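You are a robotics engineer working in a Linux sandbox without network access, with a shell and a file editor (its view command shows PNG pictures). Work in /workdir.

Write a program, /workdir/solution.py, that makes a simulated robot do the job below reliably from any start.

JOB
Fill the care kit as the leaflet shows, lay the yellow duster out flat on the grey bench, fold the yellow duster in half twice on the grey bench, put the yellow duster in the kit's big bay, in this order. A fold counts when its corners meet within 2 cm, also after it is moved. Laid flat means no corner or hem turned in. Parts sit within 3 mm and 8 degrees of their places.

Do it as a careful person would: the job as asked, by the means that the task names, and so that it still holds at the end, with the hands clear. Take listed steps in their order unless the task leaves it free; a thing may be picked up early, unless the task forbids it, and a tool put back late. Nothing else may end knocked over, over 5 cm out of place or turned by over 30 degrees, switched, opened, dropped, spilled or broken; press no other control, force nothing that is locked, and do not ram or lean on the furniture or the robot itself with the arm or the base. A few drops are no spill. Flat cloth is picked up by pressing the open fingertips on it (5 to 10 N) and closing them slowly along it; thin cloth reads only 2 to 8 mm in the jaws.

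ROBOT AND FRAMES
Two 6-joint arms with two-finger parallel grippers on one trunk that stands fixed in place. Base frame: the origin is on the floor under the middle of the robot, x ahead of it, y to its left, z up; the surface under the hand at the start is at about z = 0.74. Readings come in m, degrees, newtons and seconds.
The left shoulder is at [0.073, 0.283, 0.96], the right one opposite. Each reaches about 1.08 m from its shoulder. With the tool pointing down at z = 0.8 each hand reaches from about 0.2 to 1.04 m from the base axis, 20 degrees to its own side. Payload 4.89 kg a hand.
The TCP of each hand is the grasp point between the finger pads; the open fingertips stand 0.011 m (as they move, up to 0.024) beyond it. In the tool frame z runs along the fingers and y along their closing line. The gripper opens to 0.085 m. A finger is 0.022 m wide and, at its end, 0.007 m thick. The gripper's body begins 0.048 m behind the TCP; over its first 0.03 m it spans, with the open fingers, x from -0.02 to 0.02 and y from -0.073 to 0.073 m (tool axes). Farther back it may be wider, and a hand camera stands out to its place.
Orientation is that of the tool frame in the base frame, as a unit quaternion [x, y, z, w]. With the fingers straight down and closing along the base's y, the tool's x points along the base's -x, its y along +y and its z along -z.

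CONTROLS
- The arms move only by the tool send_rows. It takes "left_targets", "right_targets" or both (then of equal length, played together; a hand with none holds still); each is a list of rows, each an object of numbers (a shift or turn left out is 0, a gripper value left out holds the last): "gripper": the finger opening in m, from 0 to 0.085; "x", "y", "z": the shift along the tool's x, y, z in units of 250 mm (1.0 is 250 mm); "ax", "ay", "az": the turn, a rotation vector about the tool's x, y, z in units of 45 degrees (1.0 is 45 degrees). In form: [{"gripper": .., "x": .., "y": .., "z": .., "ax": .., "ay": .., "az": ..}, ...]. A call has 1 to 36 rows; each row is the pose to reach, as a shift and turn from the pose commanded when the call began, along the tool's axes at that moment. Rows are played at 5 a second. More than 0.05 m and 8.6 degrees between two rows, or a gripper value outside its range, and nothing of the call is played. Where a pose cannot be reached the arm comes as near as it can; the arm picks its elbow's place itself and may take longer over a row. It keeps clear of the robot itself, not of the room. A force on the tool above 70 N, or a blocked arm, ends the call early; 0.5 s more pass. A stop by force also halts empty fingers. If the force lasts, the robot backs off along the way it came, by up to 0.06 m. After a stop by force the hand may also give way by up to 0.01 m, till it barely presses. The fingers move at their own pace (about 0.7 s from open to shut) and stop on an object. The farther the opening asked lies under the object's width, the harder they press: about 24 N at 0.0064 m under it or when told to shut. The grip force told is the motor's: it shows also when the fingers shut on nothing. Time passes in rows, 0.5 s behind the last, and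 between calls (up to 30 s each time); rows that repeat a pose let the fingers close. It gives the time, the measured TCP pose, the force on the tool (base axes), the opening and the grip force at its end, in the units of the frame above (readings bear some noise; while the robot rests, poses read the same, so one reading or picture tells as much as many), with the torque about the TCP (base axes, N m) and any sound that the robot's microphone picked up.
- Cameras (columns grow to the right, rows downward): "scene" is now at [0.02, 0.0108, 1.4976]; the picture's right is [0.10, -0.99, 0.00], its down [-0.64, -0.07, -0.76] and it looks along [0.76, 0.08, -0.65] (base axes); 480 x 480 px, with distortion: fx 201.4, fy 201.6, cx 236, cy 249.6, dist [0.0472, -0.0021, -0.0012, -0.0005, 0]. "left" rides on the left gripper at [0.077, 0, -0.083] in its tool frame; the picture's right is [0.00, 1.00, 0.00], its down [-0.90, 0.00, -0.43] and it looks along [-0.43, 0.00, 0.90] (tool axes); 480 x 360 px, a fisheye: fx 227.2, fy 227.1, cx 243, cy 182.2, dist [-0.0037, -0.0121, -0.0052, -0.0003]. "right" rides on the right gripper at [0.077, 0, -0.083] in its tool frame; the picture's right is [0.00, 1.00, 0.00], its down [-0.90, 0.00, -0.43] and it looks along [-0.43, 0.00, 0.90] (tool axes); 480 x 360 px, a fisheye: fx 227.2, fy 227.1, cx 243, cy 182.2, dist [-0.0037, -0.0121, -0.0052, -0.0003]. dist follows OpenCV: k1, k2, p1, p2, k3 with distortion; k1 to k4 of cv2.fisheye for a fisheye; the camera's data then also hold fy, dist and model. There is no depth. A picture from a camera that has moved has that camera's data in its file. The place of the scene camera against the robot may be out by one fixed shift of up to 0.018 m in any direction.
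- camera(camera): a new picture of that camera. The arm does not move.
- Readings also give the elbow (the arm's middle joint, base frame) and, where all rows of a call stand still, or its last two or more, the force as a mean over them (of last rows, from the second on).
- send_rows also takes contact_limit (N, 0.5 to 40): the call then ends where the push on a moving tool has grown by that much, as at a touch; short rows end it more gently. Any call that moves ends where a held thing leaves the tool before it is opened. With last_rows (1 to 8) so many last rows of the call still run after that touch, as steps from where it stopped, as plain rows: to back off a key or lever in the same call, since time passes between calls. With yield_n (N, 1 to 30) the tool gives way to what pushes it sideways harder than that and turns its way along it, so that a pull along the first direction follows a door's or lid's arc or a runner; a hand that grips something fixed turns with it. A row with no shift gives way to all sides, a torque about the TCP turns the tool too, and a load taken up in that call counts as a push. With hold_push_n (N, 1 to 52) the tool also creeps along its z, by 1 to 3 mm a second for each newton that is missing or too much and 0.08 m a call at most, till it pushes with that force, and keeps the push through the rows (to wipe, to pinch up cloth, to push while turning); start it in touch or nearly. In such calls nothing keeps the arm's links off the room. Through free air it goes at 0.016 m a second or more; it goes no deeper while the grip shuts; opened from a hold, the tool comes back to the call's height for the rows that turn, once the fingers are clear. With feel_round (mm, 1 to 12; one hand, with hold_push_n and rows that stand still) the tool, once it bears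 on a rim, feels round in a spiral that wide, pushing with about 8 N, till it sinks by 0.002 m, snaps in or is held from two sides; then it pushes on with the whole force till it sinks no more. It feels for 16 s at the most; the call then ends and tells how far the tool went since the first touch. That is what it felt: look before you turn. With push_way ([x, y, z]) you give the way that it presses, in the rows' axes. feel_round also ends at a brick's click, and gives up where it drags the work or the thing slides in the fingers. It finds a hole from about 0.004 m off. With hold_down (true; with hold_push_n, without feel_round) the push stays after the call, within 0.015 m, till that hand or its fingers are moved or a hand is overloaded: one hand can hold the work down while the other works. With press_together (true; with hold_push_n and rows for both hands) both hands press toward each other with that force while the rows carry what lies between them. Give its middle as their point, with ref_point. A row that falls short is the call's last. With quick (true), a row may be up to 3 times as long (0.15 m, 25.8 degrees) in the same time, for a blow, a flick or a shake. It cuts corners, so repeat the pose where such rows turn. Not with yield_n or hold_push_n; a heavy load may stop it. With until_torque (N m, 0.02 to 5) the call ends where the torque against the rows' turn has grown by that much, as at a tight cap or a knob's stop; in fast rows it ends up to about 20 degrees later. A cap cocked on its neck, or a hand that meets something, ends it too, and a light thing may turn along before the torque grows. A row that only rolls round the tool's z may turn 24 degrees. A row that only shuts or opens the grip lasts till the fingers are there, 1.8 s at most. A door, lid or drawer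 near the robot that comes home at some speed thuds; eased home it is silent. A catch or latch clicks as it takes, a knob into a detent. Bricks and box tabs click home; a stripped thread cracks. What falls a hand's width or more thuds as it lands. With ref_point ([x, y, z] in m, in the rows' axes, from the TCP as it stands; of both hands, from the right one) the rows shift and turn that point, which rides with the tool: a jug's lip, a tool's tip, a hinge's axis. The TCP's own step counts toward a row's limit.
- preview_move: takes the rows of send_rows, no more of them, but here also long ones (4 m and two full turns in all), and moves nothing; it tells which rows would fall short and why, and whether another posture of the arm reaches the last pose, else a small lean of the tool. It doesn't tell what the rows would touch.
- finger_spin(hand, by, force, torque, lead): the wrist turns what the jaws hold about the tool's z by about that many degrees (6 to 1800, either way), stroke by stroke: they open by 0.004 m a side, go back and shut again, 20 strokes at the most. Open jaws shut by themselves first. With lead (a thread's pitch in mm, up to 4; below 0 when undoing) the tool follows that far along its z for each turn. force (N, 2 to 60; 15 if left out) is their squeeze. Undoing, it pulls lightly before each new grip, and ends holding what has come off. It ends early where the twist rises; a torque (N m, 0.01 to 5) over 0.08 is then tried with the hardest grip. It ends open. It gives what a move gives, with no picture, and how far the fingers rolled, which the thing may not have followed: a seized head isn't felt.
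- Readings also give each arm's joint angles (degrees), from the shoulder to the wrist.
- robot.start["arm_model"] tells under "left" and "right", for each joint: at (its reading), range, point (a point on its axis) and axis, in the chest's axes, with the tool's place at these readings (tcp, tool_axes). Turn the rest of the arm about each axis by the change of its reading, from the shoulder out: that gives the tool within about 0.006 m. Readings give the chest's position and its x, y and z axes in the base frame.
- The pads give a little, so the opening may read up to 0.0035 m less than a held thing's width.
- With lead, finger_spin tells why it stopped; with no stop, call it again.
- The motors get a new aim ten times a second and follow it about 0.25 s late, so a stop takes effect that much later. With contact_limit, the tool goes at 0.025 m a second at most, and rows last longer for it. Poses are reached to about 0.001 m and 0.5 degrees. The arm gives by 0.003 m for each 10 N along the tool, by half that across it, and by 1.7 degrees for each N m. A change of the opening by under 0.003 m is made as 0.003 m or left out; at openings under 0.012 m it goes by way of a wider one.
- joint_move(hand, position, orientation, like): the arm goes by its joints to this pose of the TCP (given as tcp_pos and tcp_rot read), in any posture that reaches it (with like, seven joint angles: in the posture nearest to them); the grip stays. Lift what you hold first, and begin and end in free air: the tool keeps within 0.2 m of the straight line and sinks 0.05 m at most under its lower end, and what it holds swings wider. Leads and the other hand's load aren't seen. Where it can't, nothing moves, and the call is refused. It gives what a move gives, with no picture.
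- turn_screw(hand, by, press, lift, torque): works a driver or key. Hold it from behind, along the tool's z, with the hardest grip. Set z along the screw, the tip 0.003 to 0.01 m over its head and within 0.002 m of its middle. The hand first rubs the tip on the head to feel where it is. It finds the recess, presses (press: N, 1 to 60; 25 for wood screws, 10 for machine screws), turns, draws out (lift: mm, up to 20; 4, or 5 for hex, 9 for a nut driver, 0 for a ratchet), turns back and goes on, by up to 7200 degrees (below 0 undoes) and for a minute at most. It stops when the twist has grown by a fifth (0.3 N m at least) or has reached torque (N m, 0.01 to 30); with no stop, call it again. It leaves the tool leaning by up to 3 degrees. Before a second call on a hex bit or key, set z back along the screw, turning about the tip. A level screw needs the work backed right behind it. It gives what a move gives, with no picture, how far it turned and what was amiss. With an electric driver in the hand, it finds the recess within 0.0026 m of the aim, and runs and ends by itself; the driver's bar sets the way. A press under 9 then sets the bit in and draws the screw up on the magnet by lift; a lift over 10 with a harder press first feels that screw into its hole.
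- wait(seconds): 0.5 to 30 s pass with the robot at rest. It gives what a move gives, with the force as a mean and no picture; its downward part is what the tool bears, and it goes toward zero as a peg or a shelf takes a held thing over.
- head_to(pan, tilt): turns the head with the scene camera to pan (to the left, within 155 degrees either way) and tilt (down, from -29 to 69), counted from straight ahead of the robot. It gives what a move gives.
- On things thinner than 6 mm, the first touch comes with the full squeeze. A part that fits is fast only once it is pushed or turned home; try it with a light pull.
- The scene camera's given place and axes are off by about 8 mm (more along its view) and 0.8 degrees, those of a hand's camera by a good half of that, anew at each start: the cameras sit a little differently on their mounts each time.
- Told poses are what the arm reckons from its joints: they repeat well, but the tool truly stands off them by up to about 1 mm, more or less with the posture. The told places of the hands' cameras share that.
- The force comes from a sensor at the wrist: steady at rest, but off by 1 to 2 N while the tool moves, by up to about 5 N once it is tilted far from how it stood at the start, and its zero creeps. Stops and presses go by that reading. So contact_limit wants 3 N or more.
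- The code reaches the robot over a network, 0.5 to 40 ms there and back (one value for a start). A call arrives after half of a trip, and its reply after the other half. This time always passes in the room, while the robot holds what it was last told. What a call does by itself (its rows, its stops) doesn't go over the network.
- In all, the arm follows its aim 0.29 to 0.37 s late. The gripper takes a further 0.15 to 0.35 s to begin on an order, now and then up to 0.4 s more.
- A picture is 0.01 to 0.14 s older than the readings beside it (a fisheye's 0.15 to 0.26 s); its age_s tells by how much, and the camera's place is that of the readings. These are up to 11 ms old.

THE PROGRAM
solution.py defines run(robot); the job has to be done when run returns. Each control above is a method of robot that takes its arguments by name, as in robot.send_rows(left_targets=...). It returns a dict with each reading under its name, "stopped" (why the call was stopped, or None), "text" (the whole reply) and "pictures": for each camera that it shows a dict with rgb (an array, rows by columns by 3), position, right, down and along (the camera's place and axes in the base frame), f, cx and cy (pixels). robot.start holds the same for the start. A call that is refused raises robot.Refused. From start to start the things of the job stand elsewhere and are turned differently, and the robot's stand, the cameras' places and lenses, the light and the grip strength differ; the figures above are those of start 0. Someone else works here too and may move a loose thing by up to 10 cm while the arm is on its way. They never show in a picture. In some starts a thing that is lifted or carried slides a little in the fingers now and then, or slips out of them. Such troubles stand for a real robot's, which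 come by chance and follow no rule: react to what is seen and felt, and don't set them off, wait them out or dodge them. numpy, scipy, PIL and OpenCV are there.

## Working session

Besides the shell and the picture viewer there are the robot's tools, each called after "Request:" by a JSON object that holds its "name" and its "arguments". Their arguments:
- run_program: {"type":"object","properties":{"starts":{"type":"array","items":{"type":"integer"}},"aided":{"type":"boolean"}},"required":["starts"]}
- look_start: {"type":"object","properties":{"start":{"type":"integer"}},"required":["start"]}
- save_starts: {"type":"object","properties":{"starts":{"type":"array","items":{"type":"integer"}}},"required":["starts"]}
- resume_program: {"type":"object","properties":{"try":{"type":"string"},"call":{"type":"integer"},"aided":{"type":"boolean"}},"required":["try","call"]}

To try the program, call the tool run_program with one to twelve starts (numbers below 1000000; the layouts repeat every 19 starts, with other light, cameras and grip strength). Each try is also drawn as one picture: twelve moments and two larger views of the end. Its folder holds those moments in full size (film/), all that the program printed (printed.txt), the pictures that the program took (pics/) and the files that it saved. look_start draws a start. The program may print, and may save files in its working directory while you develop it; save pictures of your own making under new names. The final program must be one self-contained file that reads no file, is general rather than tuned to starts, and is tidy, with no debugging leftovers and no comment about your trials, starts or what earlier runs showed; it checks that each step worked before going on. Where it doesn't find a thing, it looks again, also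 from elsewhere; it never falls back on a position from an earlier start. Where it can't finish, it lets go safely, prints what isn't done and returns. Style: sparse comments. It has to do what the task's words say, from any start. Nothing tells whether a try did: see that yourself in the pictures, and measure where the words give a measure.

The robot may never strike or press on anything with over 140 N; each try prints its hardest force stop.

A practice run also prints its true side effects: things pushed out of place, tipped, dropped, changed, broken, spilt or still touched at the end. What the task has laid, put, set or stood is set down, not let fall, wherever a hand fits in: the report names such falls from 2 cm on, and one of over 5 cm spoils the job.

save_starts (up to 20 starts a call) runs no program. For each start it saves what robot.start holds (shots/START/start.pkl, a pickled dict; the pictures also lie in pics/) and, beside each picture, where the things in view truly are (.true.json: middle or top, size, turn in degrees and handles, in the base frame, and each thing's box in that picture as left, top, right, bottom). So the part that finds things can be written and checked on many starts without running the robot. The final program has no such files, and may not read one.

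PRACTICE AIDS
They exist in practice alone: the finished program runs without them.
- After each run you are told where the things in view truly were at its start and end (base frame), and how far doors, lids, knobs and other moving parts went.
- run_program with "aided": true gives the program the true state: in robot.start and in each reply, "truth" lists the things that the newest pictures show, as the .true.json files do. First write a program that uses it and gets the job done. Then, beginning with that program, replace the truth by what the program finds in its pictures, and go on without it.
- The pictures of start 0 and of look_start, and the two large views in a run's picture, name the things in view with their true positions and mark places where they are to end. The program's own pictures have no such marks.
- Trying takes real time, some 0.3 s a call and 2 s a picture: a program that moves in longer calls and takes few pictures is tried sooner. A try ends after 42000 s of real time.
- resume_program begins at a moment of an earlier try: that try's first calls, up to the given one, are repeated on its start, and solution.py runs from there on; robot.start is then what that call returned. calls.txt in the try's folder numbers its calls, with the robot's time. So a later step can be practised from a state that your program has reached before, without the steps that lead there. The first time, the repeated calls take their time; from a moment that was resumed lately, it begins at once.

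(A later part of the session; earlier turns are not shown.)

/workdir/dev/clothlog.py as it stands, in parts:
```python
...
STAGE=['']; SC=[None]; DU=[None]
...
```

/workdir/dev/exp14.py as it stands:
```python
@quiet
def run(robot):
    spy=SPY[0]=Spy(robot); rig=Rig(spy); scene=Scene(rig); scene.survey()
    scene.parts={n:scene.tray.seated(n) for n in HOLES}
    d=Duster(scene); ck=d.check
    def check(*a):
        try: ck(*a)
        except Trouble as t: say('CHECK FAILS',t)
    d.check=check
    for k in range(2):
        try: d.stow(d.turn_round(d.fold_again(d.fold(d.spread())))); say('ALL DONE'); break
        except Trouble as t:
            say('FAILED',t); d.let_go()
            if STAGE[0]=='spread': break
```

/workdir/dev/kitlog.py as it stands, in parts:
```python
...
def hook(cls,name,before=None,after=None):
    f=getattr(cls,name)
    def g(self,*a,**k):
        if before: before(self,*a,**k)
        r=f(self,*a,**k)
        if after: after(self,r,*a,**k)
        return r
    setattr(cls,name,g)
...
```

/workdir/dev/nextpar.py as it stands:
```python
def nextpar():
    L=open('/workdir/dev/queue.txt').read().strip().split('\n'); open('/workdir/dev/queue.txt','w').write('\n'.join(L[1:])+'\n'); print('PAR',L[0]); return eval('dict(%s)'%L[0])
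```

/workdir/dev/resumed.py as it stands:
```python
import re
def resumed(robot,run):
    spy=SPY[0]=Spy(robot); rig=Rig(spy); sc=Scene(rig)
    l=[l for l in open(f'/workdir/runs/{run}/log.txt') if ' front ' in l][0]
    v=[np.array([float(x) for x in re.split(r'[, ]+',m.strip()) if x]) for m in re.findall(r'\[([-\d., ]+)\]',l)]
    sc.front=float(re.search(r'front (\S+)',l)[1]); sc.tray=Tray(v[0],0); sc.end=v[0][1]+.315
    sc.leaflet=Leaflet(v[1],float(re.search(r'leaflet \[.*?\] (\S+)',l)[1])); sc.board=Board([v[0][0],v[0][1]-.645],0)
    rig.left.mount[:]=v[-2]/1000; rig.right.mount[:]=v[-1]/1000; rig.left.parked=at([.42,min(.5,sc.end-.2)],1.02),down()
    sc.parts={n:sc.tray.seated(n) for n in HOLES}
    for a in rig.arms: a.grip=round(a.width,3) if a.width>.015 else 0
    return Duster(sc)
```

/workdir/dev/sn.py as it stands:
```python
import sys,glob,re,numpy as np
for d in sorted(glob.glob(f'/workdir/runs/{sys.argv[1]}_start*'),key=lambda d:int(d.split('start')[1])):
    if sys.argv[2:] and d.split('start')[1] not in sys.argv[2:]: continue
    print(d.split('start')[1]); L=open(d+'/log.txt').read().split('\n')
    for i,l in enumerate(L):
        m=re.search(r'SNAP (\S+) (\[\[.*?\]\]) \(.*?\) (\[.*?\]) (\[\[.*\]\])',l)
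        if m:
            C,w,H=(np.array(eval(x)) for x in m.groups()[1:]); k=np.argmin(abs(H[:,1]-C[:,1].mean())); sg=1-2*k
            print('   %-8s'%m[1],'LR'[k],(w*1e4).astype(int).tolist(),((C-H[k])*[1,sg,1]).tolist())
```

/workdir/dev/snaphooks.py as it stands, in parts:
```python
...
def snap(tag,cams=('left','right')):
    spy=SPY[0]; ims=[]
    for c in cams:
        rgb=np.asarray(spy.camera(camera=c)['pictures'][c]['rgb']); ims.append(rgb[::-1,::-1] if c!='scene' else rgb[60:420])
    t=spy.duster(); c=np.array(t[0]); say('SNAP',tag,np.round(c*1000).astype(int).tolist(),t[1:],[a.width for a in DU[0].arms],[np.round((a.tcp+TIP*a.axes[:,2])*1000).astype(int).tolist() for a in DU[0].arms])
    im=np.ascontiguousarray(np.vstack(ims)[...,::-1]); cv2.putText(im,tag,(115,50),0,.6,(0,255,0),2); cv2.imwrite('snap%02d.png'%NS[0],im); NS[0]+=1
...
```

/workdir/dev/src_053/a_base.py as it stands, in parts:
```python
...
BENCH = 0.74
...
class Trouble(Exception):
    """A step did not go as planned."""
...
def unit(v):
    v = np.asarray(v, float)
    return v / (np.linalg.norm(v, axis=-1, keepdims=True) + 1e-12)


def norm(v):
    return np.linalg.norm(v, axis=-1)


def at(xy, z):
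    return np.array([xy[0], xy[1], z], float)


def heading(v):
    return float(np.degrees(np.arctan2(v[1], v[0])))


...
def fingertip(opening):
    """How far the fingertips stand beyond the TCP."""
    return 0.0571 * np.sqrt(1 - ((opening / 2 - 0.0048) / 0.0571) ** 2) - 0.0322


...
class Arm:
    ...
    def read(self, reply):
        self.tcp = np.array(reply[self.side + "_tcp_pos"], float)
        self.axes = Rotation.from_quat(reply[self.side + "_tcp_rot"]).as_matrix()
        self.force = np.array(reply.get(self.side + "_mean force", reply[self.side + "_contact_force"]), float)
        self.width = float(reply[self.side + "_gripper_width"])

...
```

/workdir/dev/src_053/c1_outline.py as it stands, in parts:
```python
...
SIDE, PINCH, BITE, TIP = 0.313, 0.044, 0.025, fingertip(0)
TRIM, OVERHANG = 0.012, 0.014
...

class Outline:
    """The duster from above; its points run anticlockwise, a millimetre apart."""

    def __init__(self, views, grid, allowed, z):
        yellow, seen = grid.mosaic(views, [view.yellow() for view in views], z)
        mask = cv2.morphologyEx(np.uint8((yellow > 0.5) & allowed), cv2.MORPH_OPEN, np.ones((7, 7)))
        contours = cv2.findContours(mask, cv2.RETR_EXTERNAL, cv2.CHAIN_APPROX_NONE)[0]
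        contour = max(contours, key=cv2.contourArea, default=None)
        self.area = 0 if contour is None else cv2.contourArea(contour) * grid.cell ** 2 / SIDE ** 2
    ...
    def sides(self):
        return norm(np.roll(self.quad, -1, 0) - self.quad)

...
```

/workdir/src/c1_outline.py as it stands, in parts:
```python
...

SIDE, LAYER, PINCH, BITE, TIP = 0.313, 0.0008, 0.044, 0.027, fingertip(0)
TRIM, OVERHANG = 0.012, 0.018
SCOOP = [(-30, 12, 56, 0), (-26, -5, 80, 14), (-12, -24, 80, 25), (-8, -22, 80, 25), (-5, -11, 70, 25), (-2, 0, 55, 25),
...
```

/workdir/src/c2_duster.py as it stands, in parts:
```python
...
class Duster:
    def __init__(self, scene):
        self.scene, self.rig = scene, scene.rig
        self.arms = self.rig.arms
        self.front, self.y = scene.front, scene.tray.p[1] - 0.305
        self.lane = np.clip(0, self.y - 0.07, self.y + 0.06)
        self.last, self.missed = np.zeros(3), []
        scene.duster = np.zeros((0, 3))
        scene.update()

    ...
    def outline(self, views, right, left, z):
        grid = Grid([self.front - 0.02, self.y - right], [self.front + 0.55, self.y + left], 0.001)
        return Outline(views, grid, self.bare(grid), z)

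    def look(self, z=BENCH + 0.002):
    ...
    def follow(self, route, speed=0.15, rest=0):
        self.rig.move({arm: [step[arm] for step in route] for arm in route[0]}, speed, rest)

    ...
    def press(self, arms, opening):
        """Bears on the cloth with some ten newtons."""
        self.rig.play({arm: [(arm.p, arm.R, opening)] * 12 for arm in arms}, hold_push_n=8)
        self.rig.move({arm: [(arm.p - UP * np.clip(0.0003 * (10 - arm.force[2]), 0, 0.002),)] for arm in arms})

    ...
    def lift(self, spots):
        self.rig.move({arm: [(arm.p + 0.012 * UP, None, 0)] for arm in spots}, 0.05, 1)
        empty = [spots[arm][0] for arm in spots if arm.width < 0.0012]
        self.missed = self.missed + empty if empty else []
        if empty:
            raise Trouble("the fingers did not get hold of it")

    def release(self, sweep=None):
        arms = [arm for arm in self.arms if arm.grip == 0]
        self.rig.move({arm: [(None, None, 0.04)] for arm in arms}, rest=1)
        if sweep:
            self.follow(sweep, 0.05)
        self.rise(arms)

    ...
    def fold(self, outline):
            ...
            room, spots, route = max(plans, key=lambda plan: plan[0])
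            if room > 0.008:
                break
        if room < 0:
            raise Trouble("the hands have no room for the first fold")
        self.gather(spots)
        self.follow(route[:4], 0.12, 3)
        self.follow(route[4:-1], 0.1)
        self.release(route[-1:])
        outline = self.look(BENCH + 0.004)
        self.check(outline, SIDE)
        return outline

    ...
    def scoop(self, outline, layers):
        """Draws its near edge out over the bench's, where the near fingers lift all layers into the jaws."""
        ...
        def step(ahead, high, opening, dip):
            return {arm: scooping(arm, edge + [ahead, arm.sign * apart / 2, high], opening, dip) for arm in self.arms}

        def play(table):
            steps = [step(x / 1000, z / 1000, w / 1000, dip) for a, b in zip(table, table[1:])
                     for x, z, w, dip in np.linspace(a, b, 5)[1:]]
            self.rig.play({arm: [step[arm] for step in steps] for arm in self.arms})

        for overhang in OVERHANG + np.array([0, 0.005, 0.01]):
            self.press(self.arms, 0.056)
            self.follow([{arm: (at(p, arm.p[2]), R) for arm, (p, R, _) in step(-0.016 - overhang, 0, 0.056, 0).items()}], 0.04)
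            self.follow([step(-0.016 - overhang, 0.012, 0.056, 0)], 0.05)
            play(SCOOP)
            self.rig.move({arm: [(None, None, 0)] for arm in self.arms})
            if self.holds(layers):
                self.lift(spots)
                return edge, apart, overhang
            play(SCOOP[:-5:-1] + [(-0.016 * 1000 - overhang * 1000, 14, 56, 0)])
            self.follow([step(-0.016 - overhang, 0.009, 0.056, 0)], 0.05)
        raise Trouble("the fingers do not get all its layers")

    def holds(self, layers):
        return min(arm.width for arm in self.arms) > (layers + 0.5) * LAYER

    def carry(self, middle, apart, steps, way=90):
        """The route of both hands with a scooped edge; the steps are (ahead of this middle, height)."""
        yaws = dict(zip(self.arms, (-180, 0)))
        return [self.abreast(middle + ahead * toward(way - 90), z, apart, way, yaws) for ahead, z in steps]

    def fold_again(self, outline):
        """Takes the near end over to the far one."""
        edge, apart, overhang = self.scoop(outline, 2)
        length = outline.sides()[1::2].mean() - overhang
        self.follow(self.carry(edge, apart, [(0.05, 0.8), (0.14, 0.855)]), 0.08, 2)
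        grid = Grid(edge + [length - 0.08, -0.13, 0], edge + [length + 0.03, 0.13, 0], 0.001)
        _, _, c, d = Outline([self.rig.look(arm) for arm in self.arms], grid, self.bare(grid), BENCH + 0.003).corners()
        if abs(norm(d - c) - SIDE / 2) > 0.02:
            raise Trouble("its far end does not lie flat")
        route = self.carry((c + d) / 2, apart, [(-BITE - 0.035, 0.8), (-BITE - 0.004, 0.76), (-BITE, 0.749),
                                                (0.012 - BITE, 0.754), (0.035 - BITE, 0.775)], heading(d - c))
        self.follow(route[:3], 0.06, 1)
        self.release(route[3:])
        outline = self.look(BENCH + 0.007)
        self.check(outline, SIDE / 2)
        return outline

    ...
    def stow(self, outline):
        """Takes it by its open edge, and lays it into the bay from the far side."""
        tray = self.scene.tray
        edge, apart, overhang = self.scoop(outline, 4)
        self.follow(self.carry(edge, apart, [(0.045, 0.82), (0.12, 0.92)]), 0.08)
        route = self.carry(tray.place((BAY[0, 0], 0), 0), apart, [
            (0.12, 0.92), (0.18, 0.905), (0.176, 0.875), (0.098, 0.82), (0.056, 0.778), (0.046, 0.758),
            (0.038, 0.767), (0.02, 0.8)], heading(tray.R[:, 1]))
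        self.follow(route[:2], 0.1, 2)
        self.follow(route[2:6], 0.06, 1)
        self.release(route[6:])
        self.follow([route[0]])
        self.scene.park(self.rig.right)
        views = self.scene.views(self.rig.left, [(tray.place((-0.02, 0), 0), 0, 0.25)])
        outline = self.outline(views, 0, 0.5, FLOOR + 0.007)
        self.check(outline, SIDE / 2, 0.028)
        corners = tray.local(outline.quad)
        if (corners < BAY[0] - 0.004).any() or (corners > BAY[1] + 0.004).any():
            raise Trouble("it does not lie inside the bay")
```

```bash
cd /workdir && python3 - <<'E'
def sub(f,a,b,n=1):
    s=open(f).read(); assert s.count(a)>=1,(f,a); open(f,'w').write(s.replace(a,b) if n==0 else s.replace(a,b,n))
f='src/c1_outline.py'
sub(f,"SIDE, LAYER, PINCH, BITE, TIP = 0.313, 0.0008, 0.044, 0.027, fingertip(0)\nTRIM, OVERHANG = 0.012, 0.018","SIDE, LAYER, PINCH, TIP = 0.313, 0.0008, 0.044, fingertip(0)\nTRIM, OVERHANG, FLANGE = 0.012, 0.018, 0.011")
f='src/c2_duster.py'
sub(f,"return edge, apart, overhang","return edge, apart, overhang + FLANGE")
sub(f,"""        edge, apart, overhang = self.scoop(outline, 2)
        length = outline.sides()[1::2].mean() - overhang
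""","""        edge, apart, bite = self.scoop(outline, 2)
        length = outline.sides()[1::2].mean() - bite + FLANGE
""")
sub(f,"""[(-BITE - 0.035, 0.8), (-BITE - 0.004, 0.76), (-BITE, 0.749),
                                                (0.012 - BITE, 0.754), (0.035 - BITE, 0.775)]""","""[(-bite - 0.035, 0.8), (-bite - 0.004, 0.76), (-bite, 0.749),
                                                (0.012 - bite, 0.754), (0.035 - bite, 0.775)]""")
sub(f,"edge, apart, overhang = self.scoop(outline, 4)","edge, apart, bite = self.scoop(outline, 4)")
sub(f,"""(0.12, 0.92), (0.18, 0.905), (0.176, 0.875), (0.098, 0.82), (0.056, 0.778), (0.046, 0.758),
            (0.038, 0.767), (0.02, 0.8)]""","""(0.12, 0.92), (0.18, 0.905), (0.176, 0.9 - bite), (0.073 + bite, 0.82), (0.031 + bite, 0.778),
            (0.021 + bite, 0.758), (0.038, 0.767), (0.02, 0.8)]""")
E
cat > dev/exp24.py <<'E'
from nextpar import nextpar
@quiet
def run(robot):
    global SCOOP,OVERHANG
    P=nextpar(); d=resumed(robot,'036_start34'); STAGE[0]='fold'
    SCOOP=P.get('t',SCOOP); OVERHANG=P.get('v',OVERHANG)
    h=d.holds; cnt=[P.get('force',0)]
    def holds(l):
        snap('shut'); cnt[0]-=1
        return h(l) and cnt[0]<0
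    d.holds=holds
    hook(Duster,'press',after=lambda *a:snap('pressed'))
    m,apart,bite=d.scoop(d.look(BENCH+P.get('z',.004)),P.get('n',2))
    d.follow(d.carry(m,apart,[(.03,.795),(.09,.85)]),.08,1); snap('up')
E
cd dev; ./mk.sh kitlog.py clothlog.py resumed.py snaphooks.py exp24.py; printf 'force=1,z=.007,n=4\nforce=1\n' > queue.txt
```

```text
(no output)
```

Request:
{"name": "resume_program", "arguments": {"try": "036_start34", "call": 120, "aided": true}}

```text
start 34: the program ran to its end; ended at 364 s after 33 calls; force stops 0; side effects: duster is still touched; picture: runs/054_start34/film.png
truly, at the start (base frame, m): green wax tin middle [0.665, -0.286, 0.766], turned 21.0 degrees; red wax tin middle [0.477, -0.132, 0.766], turned -179.0 degrees; oil bottle middle [0.82, -0.216, 0.757], turned 90.0 degrees; cream filler stick middle [0.5, -0.277, 0.783], turned -90.0 degrees; orange filler stick middle [0.52, -0.223, 0.783], turned -90.0 degrees; brown filler stick middle [0.605, -0.153, 0.783], turned -90.0 degrees; black filler stick middle [0.595, -0.215, 0.783], turned -90.0 degrees; round wax brush middle [0.745, -0.151, 0.788], turned -141.0 degrees; yellow duster middle [0.579, 0.161, 0.761], its own corners [[0.636, 0.185, 0.741], [0.66, 0.102, 0.741], [0.574, 0.181, 0.803], [0.603, 0.251, 0.741]], 20% lying open; grey bench top [0.745, 0.11, 0.74], turned -90.0 degrees; kit's big bay top [0.544, 0.435, 0.746], turned -90.0 degrees; care kit tray middle [0.605, 0.435, 0.751], turned -90.0 degrees; polish parts board middle [0.605, -0.215, 0.744], turned -90.0 degrees
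truly, at the end (base frame, m): green wax tin middle [0.665, -0.286, 0.766], turned 21.0 degrees; red wax tin middle [0.477, -0.132, 0.766], turned -179.0 degrees; oil bottle middle [0.82, -0.216, 0.757], turned 90.0 degrees; cream filler stick middle [0.5, -0.277, 0.783], turned -90.0 degrees; orange filler stick middle [0.52, -0.223, 0.783], turned -90.0 degrees; brown filler stick middle [0.605, -0.153, 0.783], turned -90.0 degrees; black filler stick middle [0.595, -0.215, 0.783], turned -90.0 degrees; round wax brush middle [0.745, -0.151, 0.788], turned -141.0 degrees; yellow duster middle [0.493, 0.062, 0.805], its own corners [[0.483, 0.131, 0.871], [0.486, 0.127, 0.876], [0.485, 0.126, 0.874], [0.486, 0.136, 0.878]], 11% lying open; grey bench top [0.745, 0.11, 0.74], turned -90.0 degrees; kit's big bay top [0.544, 0.435, 0.746], turned -90.0 degrees; polish parts board middle [0.605, -0.215, 0.744], turned -90.0 degrees; care kit tray middle [0.605, 0.435, 0.751], turned -90.0 degrees; care kit leaflet middle [0.932, 0.093, 0.873], turned -82.0 degrees
```

Request:
{"name": "resume_program", "arguments": {"try": "036_start34", "call": 109, "aided": true}}

```text
start 34: the program ran to its end; ended at 338 s after 33 calls; force stops 0; side effects: duster is still touched; picture: runs/055_start34/film.png
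truly, at the start (base frame, m): green wax tin middle [0.665, -0.286, 0.766], turned 21.0 degrees; red wax tin middle [0.477, -0.132, 0.766], turned -179.0 degrees; oil bottle middle [0.82, -0.216, 0.757], turned 90.0 degrees; cream filler stick middle [0.5, -0.277, 0.783], turned -90.0 degrees; orange filler stick middle [0.52, -0.223, 0.783], turned -90.0 degrees; brown filler stick middle [0.605, -0.153, 0.783], turned -90.0 degrees; black filler stick middle [0.595, -0.215, 0.783], turned -90.0 degrees; round wax brush middle [0.745, -0.151, 0.788], turned -141.0 degrees; yellow duster middle [0.579, 0.161, 0.761], its own corners [[0.636, 0.185, 0.741], [0.66, 0.102, 0.741], [0.574, 0.181, 0.803], [0.603, 0.251, 0.741]], 20% lying open; grey bench top [0.745, 0.11, 0.74], turned -90.0 degrees; kit's big bay top [0.544, 0.435, 0.746], turned -90.0 degrees; care kit tray middle [0.605, 0.435, 0.751], turned -90.0 degrees; polish parts board middle [0.605, -0.215, 0.744], turned -90.0 degrees
truly, at the end (base frame, m): green wax tin middle [0.665, -0.286, 0.766], turned 21.0 degrees; red wax tin middle [0.477, -0.132, 0.766], turned -179.0 degrees; oil bottle middle [0.82, -0.216, 0.757], turned 90.0 degrees; cream filler stick middle [0.5, -0.277, 0.783], turned -90.0 degrees; orange filler stick middle [0.52, -0.223, 0.783], turned -90.0 degrees; brown filler stick middle [0.605, -0.153, 0.783], turned -90.0 degrees; black filler stick middle [0.595, -0.215, 0.783], turned -90.0 degrees; round wax brush middle [0.745, -0.151, 0.788], turned -141.0 degrees; yellow duster middle [0.542, 0.052, 0.776], its own corners [[0.483, 0.128, 0.85], [0.675, 0.119, 0.741], [0.668, 0.125, 0.742], [0.483, 0.129, 0.858]], 32% lying open; grey bench top [0.745, 0.11, 0.74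], turned -90.0 degrees; kit's big bay top [0.544, 0.435, 0.746], turned -90.0 degrees; polish parts board middle [0.605, -0.215, 0.744], turned -90.0 degrees; care kit tray middle [0.605, 0.435, 0.751], turned -90.0 degrees; care kit leaflet middle [0.932, 0.093, 0.873], turned -82.0 degrees
```

```bash
cd /workdir && cat runs/054_start34/log.txt runs/055_start34/log.txt | cut -c1-260; python3 dev/sn.py 054; python3 dev/sn.py 055; python3 -c "
import cv2,numpy as np,glob
rows=[np.hstack([cv2.imread(f)[:360][40:260,100:380] for f in sorted(glob.glob(f'runs/{r}_start34/snap*.png'))]) for r in ('054','055')]
cv2.imwrite('dev/a.png',np.vstack(rows))"
```

```text
PAR force=1,z=.007,n=4
[3 320s 3r] LOOK fold area 0.27 open 0.27 whole 1 sides [165.8, 158.5, 163.0, 158.4] flaw [5.5, 7.2] true [21.2, 6.7, 17.0, 9.5, 14.5, 23.1] top 0.759 
      CORNERS [[428, 105, 741], [441, 100, 757], [437, 102, 752], [428, 114, 744]] quad [[427, 114], [421, -52], [579, -52], [586, 110]]
[6 329s 26r]   pinch z [0.7629 0.7613] [0.0568, 0.0571] [[0.2, 0.9, 5.8], [1.3, -1.0, 5.9]]
[9 330s 33r] SNAP pressed [[428, 105, 741], [446, 100, 759], [436, 102, 751], [428, 114, 746]] (0.27, 0.759) [0.0571, 0.0571] [[439, 97, 738], [435, -36, 736]]
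[15 341s 91r] SNAP shut [[390, 131, 763], [392, 129, 769], [391, 128, 766], [388, 138, 772]] (0.25, 0.772) [0.0068, 0.0044] [[400, 127, 748], [400, -8, 747]]
[18 349s 125r]   pinch z [0.7635 0.762 ] [0.0559, 0.0564] [[0.1, 1.5, 6.5], [0.2, -1.2, 6.5]]
[21 350s 132r] SNAP pressed [[374, 132, 738], [389, 130, 761], [379, 129, 748], [371, 141, 746]] (0.26, 0.761) [0.0564, 0.0568] [[386, 127, 738], [387, -7, 737]]
[27 360s 191r] SNAP shut [[389, 131, 769], [390, 126, 775], [389, 126, 773], [388, 136, 776]] (0.23, 0.776) [0.0048, 0.008] [[401, 127, 746], [400, -8, 745]]
[30 361s 202r] SNAP scooped [[389, 132, 779], [389, 127, 786], [389, 126, 784], [387, 137, 787]] (0.23, 0.788) [0.0041, 0.008] [[400, 127, 757], [400, -8, 757]]
[33 364s 226r] SNAP up [[483, 131, 871], [486, 127, 876], [485, 126, 874], [486, 136, 878]] (0.11, 0.878) [0.0041, 0.008] [[484, 127, 845], [482, -7, 846]]
PAR force=1
[3 294s 4r] LOOK fold area 0.51 open 0.51 whole 1 sides [161.3, 313.9, 158.9, 317.1] flaw [6.2, 9.1] true [316.0, 5.7, 311.0, 9.1, 312.1, 315.0] top 0.756 
      CORNERS [[420, 101, 741], [736, 105, 741], [732, 109, 741], [421, 110, 742]] quad [[420, 113], [422, -48], [736, -43], [737, 116]]
[6 302s 26r]   pinch z [0.7611 0.7608] [0.0568, 0.0568] [[0.0, 1.1, 6.0], [0.7, -1.0, 6.0]]
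[9 303s 32r] SNAP pressed [[420, 101, 741], [736, 105, 741], [732, 109, 741], [420, 110, 745]] (0.51, 0.755) [0.0568, 0.0571] [[432, 96, 736], [435, -28, 736]]
[15 314s 93r] SNAP shut [[392, 125, 766], [689, 129, 741], [682, 135, 742], [387, 130, 778]] (0.48, 0.778) [0.0024, 0.0024] [[400, 122, 748], [400, -3, 747]]
[18 322s 128r]   pinch z [0.7609 0.761 ] [0.0568, 0.0564] [[0.5, 1.3, 6.1], [1.2, -1.3, 6.6]]
[21 323s 134r] SNAP pressed [[375, 125, 733], [689, 129, 741], [682, 135, 742], [369, 132, 744]] (0.51, 0.756) [0.0571, 0.0564] [[388, 123, 736], [387, -3, 736]]
[27 334s 193r] SNAP shut [[396, 125, 748], [676, 119, 741], [670, 124, 742], [392, 129, 757]] (0.47, 0.771) [0.008, 0.0041] [[400, 122, 746], [400, -4, 745]]
[30 336s 210r] SNAP scooped [[397, 128, 761], [675, 119, 741], [668, 125, 742], [394, 129, 768]] (0.46, 0.781) [0.0024, 0.0041] [[399, 123, 756], [400, -4, 756]]
[33 338s 234r] SNAP up [[483, 128, 850], [675, 119, 741], [668, 125, 742], [483, 129, 858]] (0.32, 0.872) [0.0024, 0.0041] [[483, 122, 845], [483, -4, 845]]
34
   pressed  L [571, 571] [[-11, 8, 3], [7, 3, 21], [-3, 5, 13], [-11, 17, 8]]
   shut     L [68, 44] [[-10, 4, 15], [-8, 2, 21], [-9, 1, 18], [-12, 11, 24]]
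   pressed  L [564, 568] [[-12, 5, 0], [3, 3, 23], [-7, 2, 10], [-15, 14, 8]]
   shut     L [47, 80] [[-12, 4, 23], [-11, -1, 29], [-12, -1, 27], [-13, 9, 30]]
   scooped  L [41, 80] [[-11, 5, 22], [-11, 0, 29], [-11, -1, 27], [-13, 10, 30]]
   up       L [41, 80] [[-1, 4, 26], [2, 0, 31], [1, -1, 29], [2, 9, 33]]
34
   pressed  L [568, 571] [[-12, 5, 5], [304, 9, 5], [300, 13, 5], [-12, 14, 9]]
   shut     L [23, 23] [[-8, 3, 18], [289, 7, -7], [282, 13, -6], [-13, 8, 30]]
   pressed  L [571, 564] [[-13, 2, -3], [301, 6, 5], [294, 12, 6], [-19, 9, 8]]
   shut     L [80, 41] [[-4, 3, 2], [276, -3, -5], [270, 2, -4], [-8, 7, 11]]
   scooped  L [23, 41] [[-2, 5, 5], [276, -4, -15], [269, 2, -14], [-5, 6, 12]]
   up       L [23, 41] [[0, 6, 5], [192, -3, -104], [185, 3, -103], [0, 7, 13]]
```

View /workdir/dev/a.png

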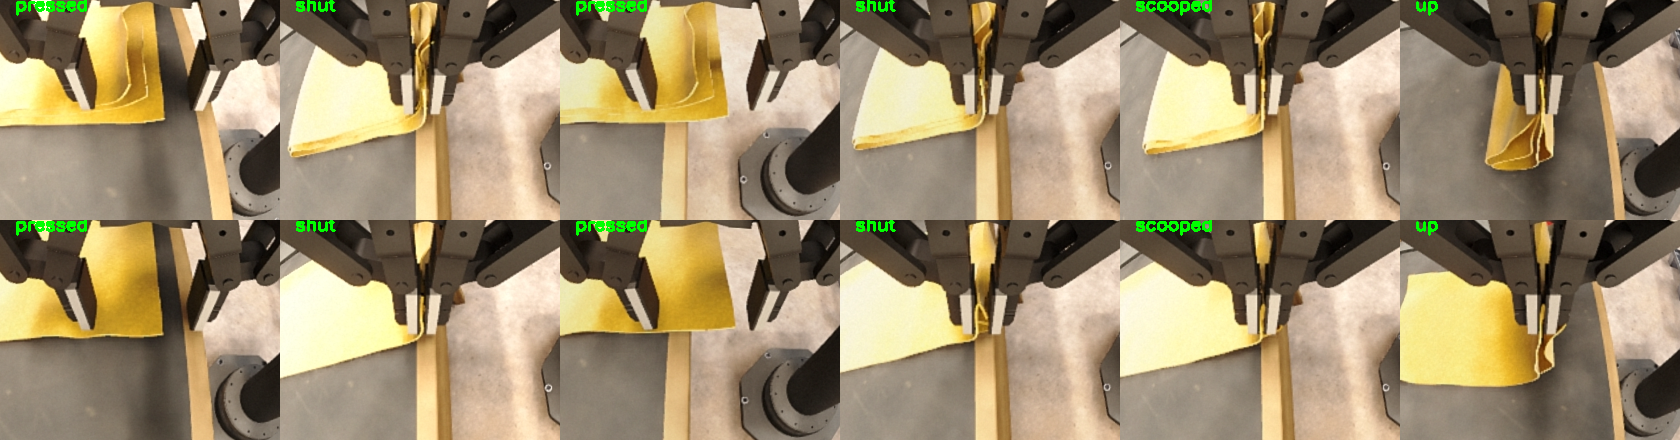

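```bash
cd /workdir && python3 - <<'E'
def sub(f,a,b,n=1):
    s=open(f).read(); assert s.count(a)>=1,(f,a); open(f,'w').write(s.replace(a,b) if n==0 else s.replace(a,b,n))
f='src/c1_outline.py'
s=open(f).read()
i=s.index("SIDE, LAYER"); j=s.index("class Outline")
s=s[:i]+'''SIDE, LAYER, PINCH, TIP = 0.313, 0.0008, 0.044, fingertip(0)
TRIM, OVERHANG, FLANGE = 0.012, 0.018, 0.012

# The near fingertip's way round the overhanging edge: ahead of the bench's edge, above its top, opening, dip.
SCOOP = np.array([(-0.034, 0.012, 0.056, 0), (-0.026, -0.005, 0.08, 14), (-0.012, -0.024, 0.08, 25),
                  (-0.008, -0.022, 0.08, 25), (-0.005, -0.011, 0.07, 25), (-0.002, 0, 0.055, 25),
                  (0.003, 0.005, 0.038, 25), (0.006, 0.007, 0.019, 25), (0.008, 0.008, 0, 25)])


'''+s[j:]
open(f,'w').write(s)
f='src/c2_duster.py'
s=open(f).read()
i=s.index("        def play(table):"); j=s.index("    def holds(self, layers):")
s=s[:i]+'''        def play(table):
            steps = [step(*row) for a, b in zip(table, table[1:]) for row in np.linspace(a, b, 5)[1:]]
            self.rig.play({arm: [step[arm] for step in steps] for arm in self.arms})

        for more in 0, 0.004, 0.008:
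            table = SCOOP - np.outer([1, 1.2, 1.2, 1.2, 0.6, 0, 0, 0, 0], [more, 0, 0, 0])
            self.press(self.arms, 0.056)
            self.follow([{arm: (at(p, arm.p[2]), R) for arm, (p, R, _) in step(*table[0]).items()}], 0.04)
            self.follow([step(*table[0])], 0.05)
            play(table)
            self.lift(spots)
            if self.holds(layers):
                return edge, apart, OVERHANG + more + FLANGE
            self.follow([step(*table[-1])], 0.05)
            play(table[[8, 7, 6, 5, 0]])
        raise Trouble("the fingers do not get all its layers")

'''+s[j:]
open(f,'w').write(s)
sub(f,"""        self.release(route[-1:])
        outline = self.look(BENCH + 0.004)
""","""        self.release(route[-1:])
        self.loose = -side
        outline = self.look(BENCH + 0.004)
""")
sub(f,"self.last, self.missed = np.zeros(3), []","self.last, self.missed, self.loose = np.zeros(3), [], 0")
sub(f,"""        route = self.carry((c + d) / 2, apart, [(-bite - 0.035, 0.8), (-bite - 0.004, 0.76), (-bite, 0.749),
                                                (0.012 - bite, 0.754), (0.035 - bite, 0.775)], heading(d - c))
""","""        middle = (c + d) / 2 + self.loose * ((norm(d - c) - apart) / 2 - 0.012) * unit(d - c)
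        route = self.carry(middle, apart, [(-bite - 0.035, 0.8), (-bite - 0.004, 0.76), (-bite, 0.749),
                                           (0.012 - bite, 0.754), (0.035 - bite, 0.775)], heading(d - c))
""")
E
cd dev; ./mk.sh kitlog.py clothlog.py snaphooks.py exp14.py
```

```text
(no output)
```

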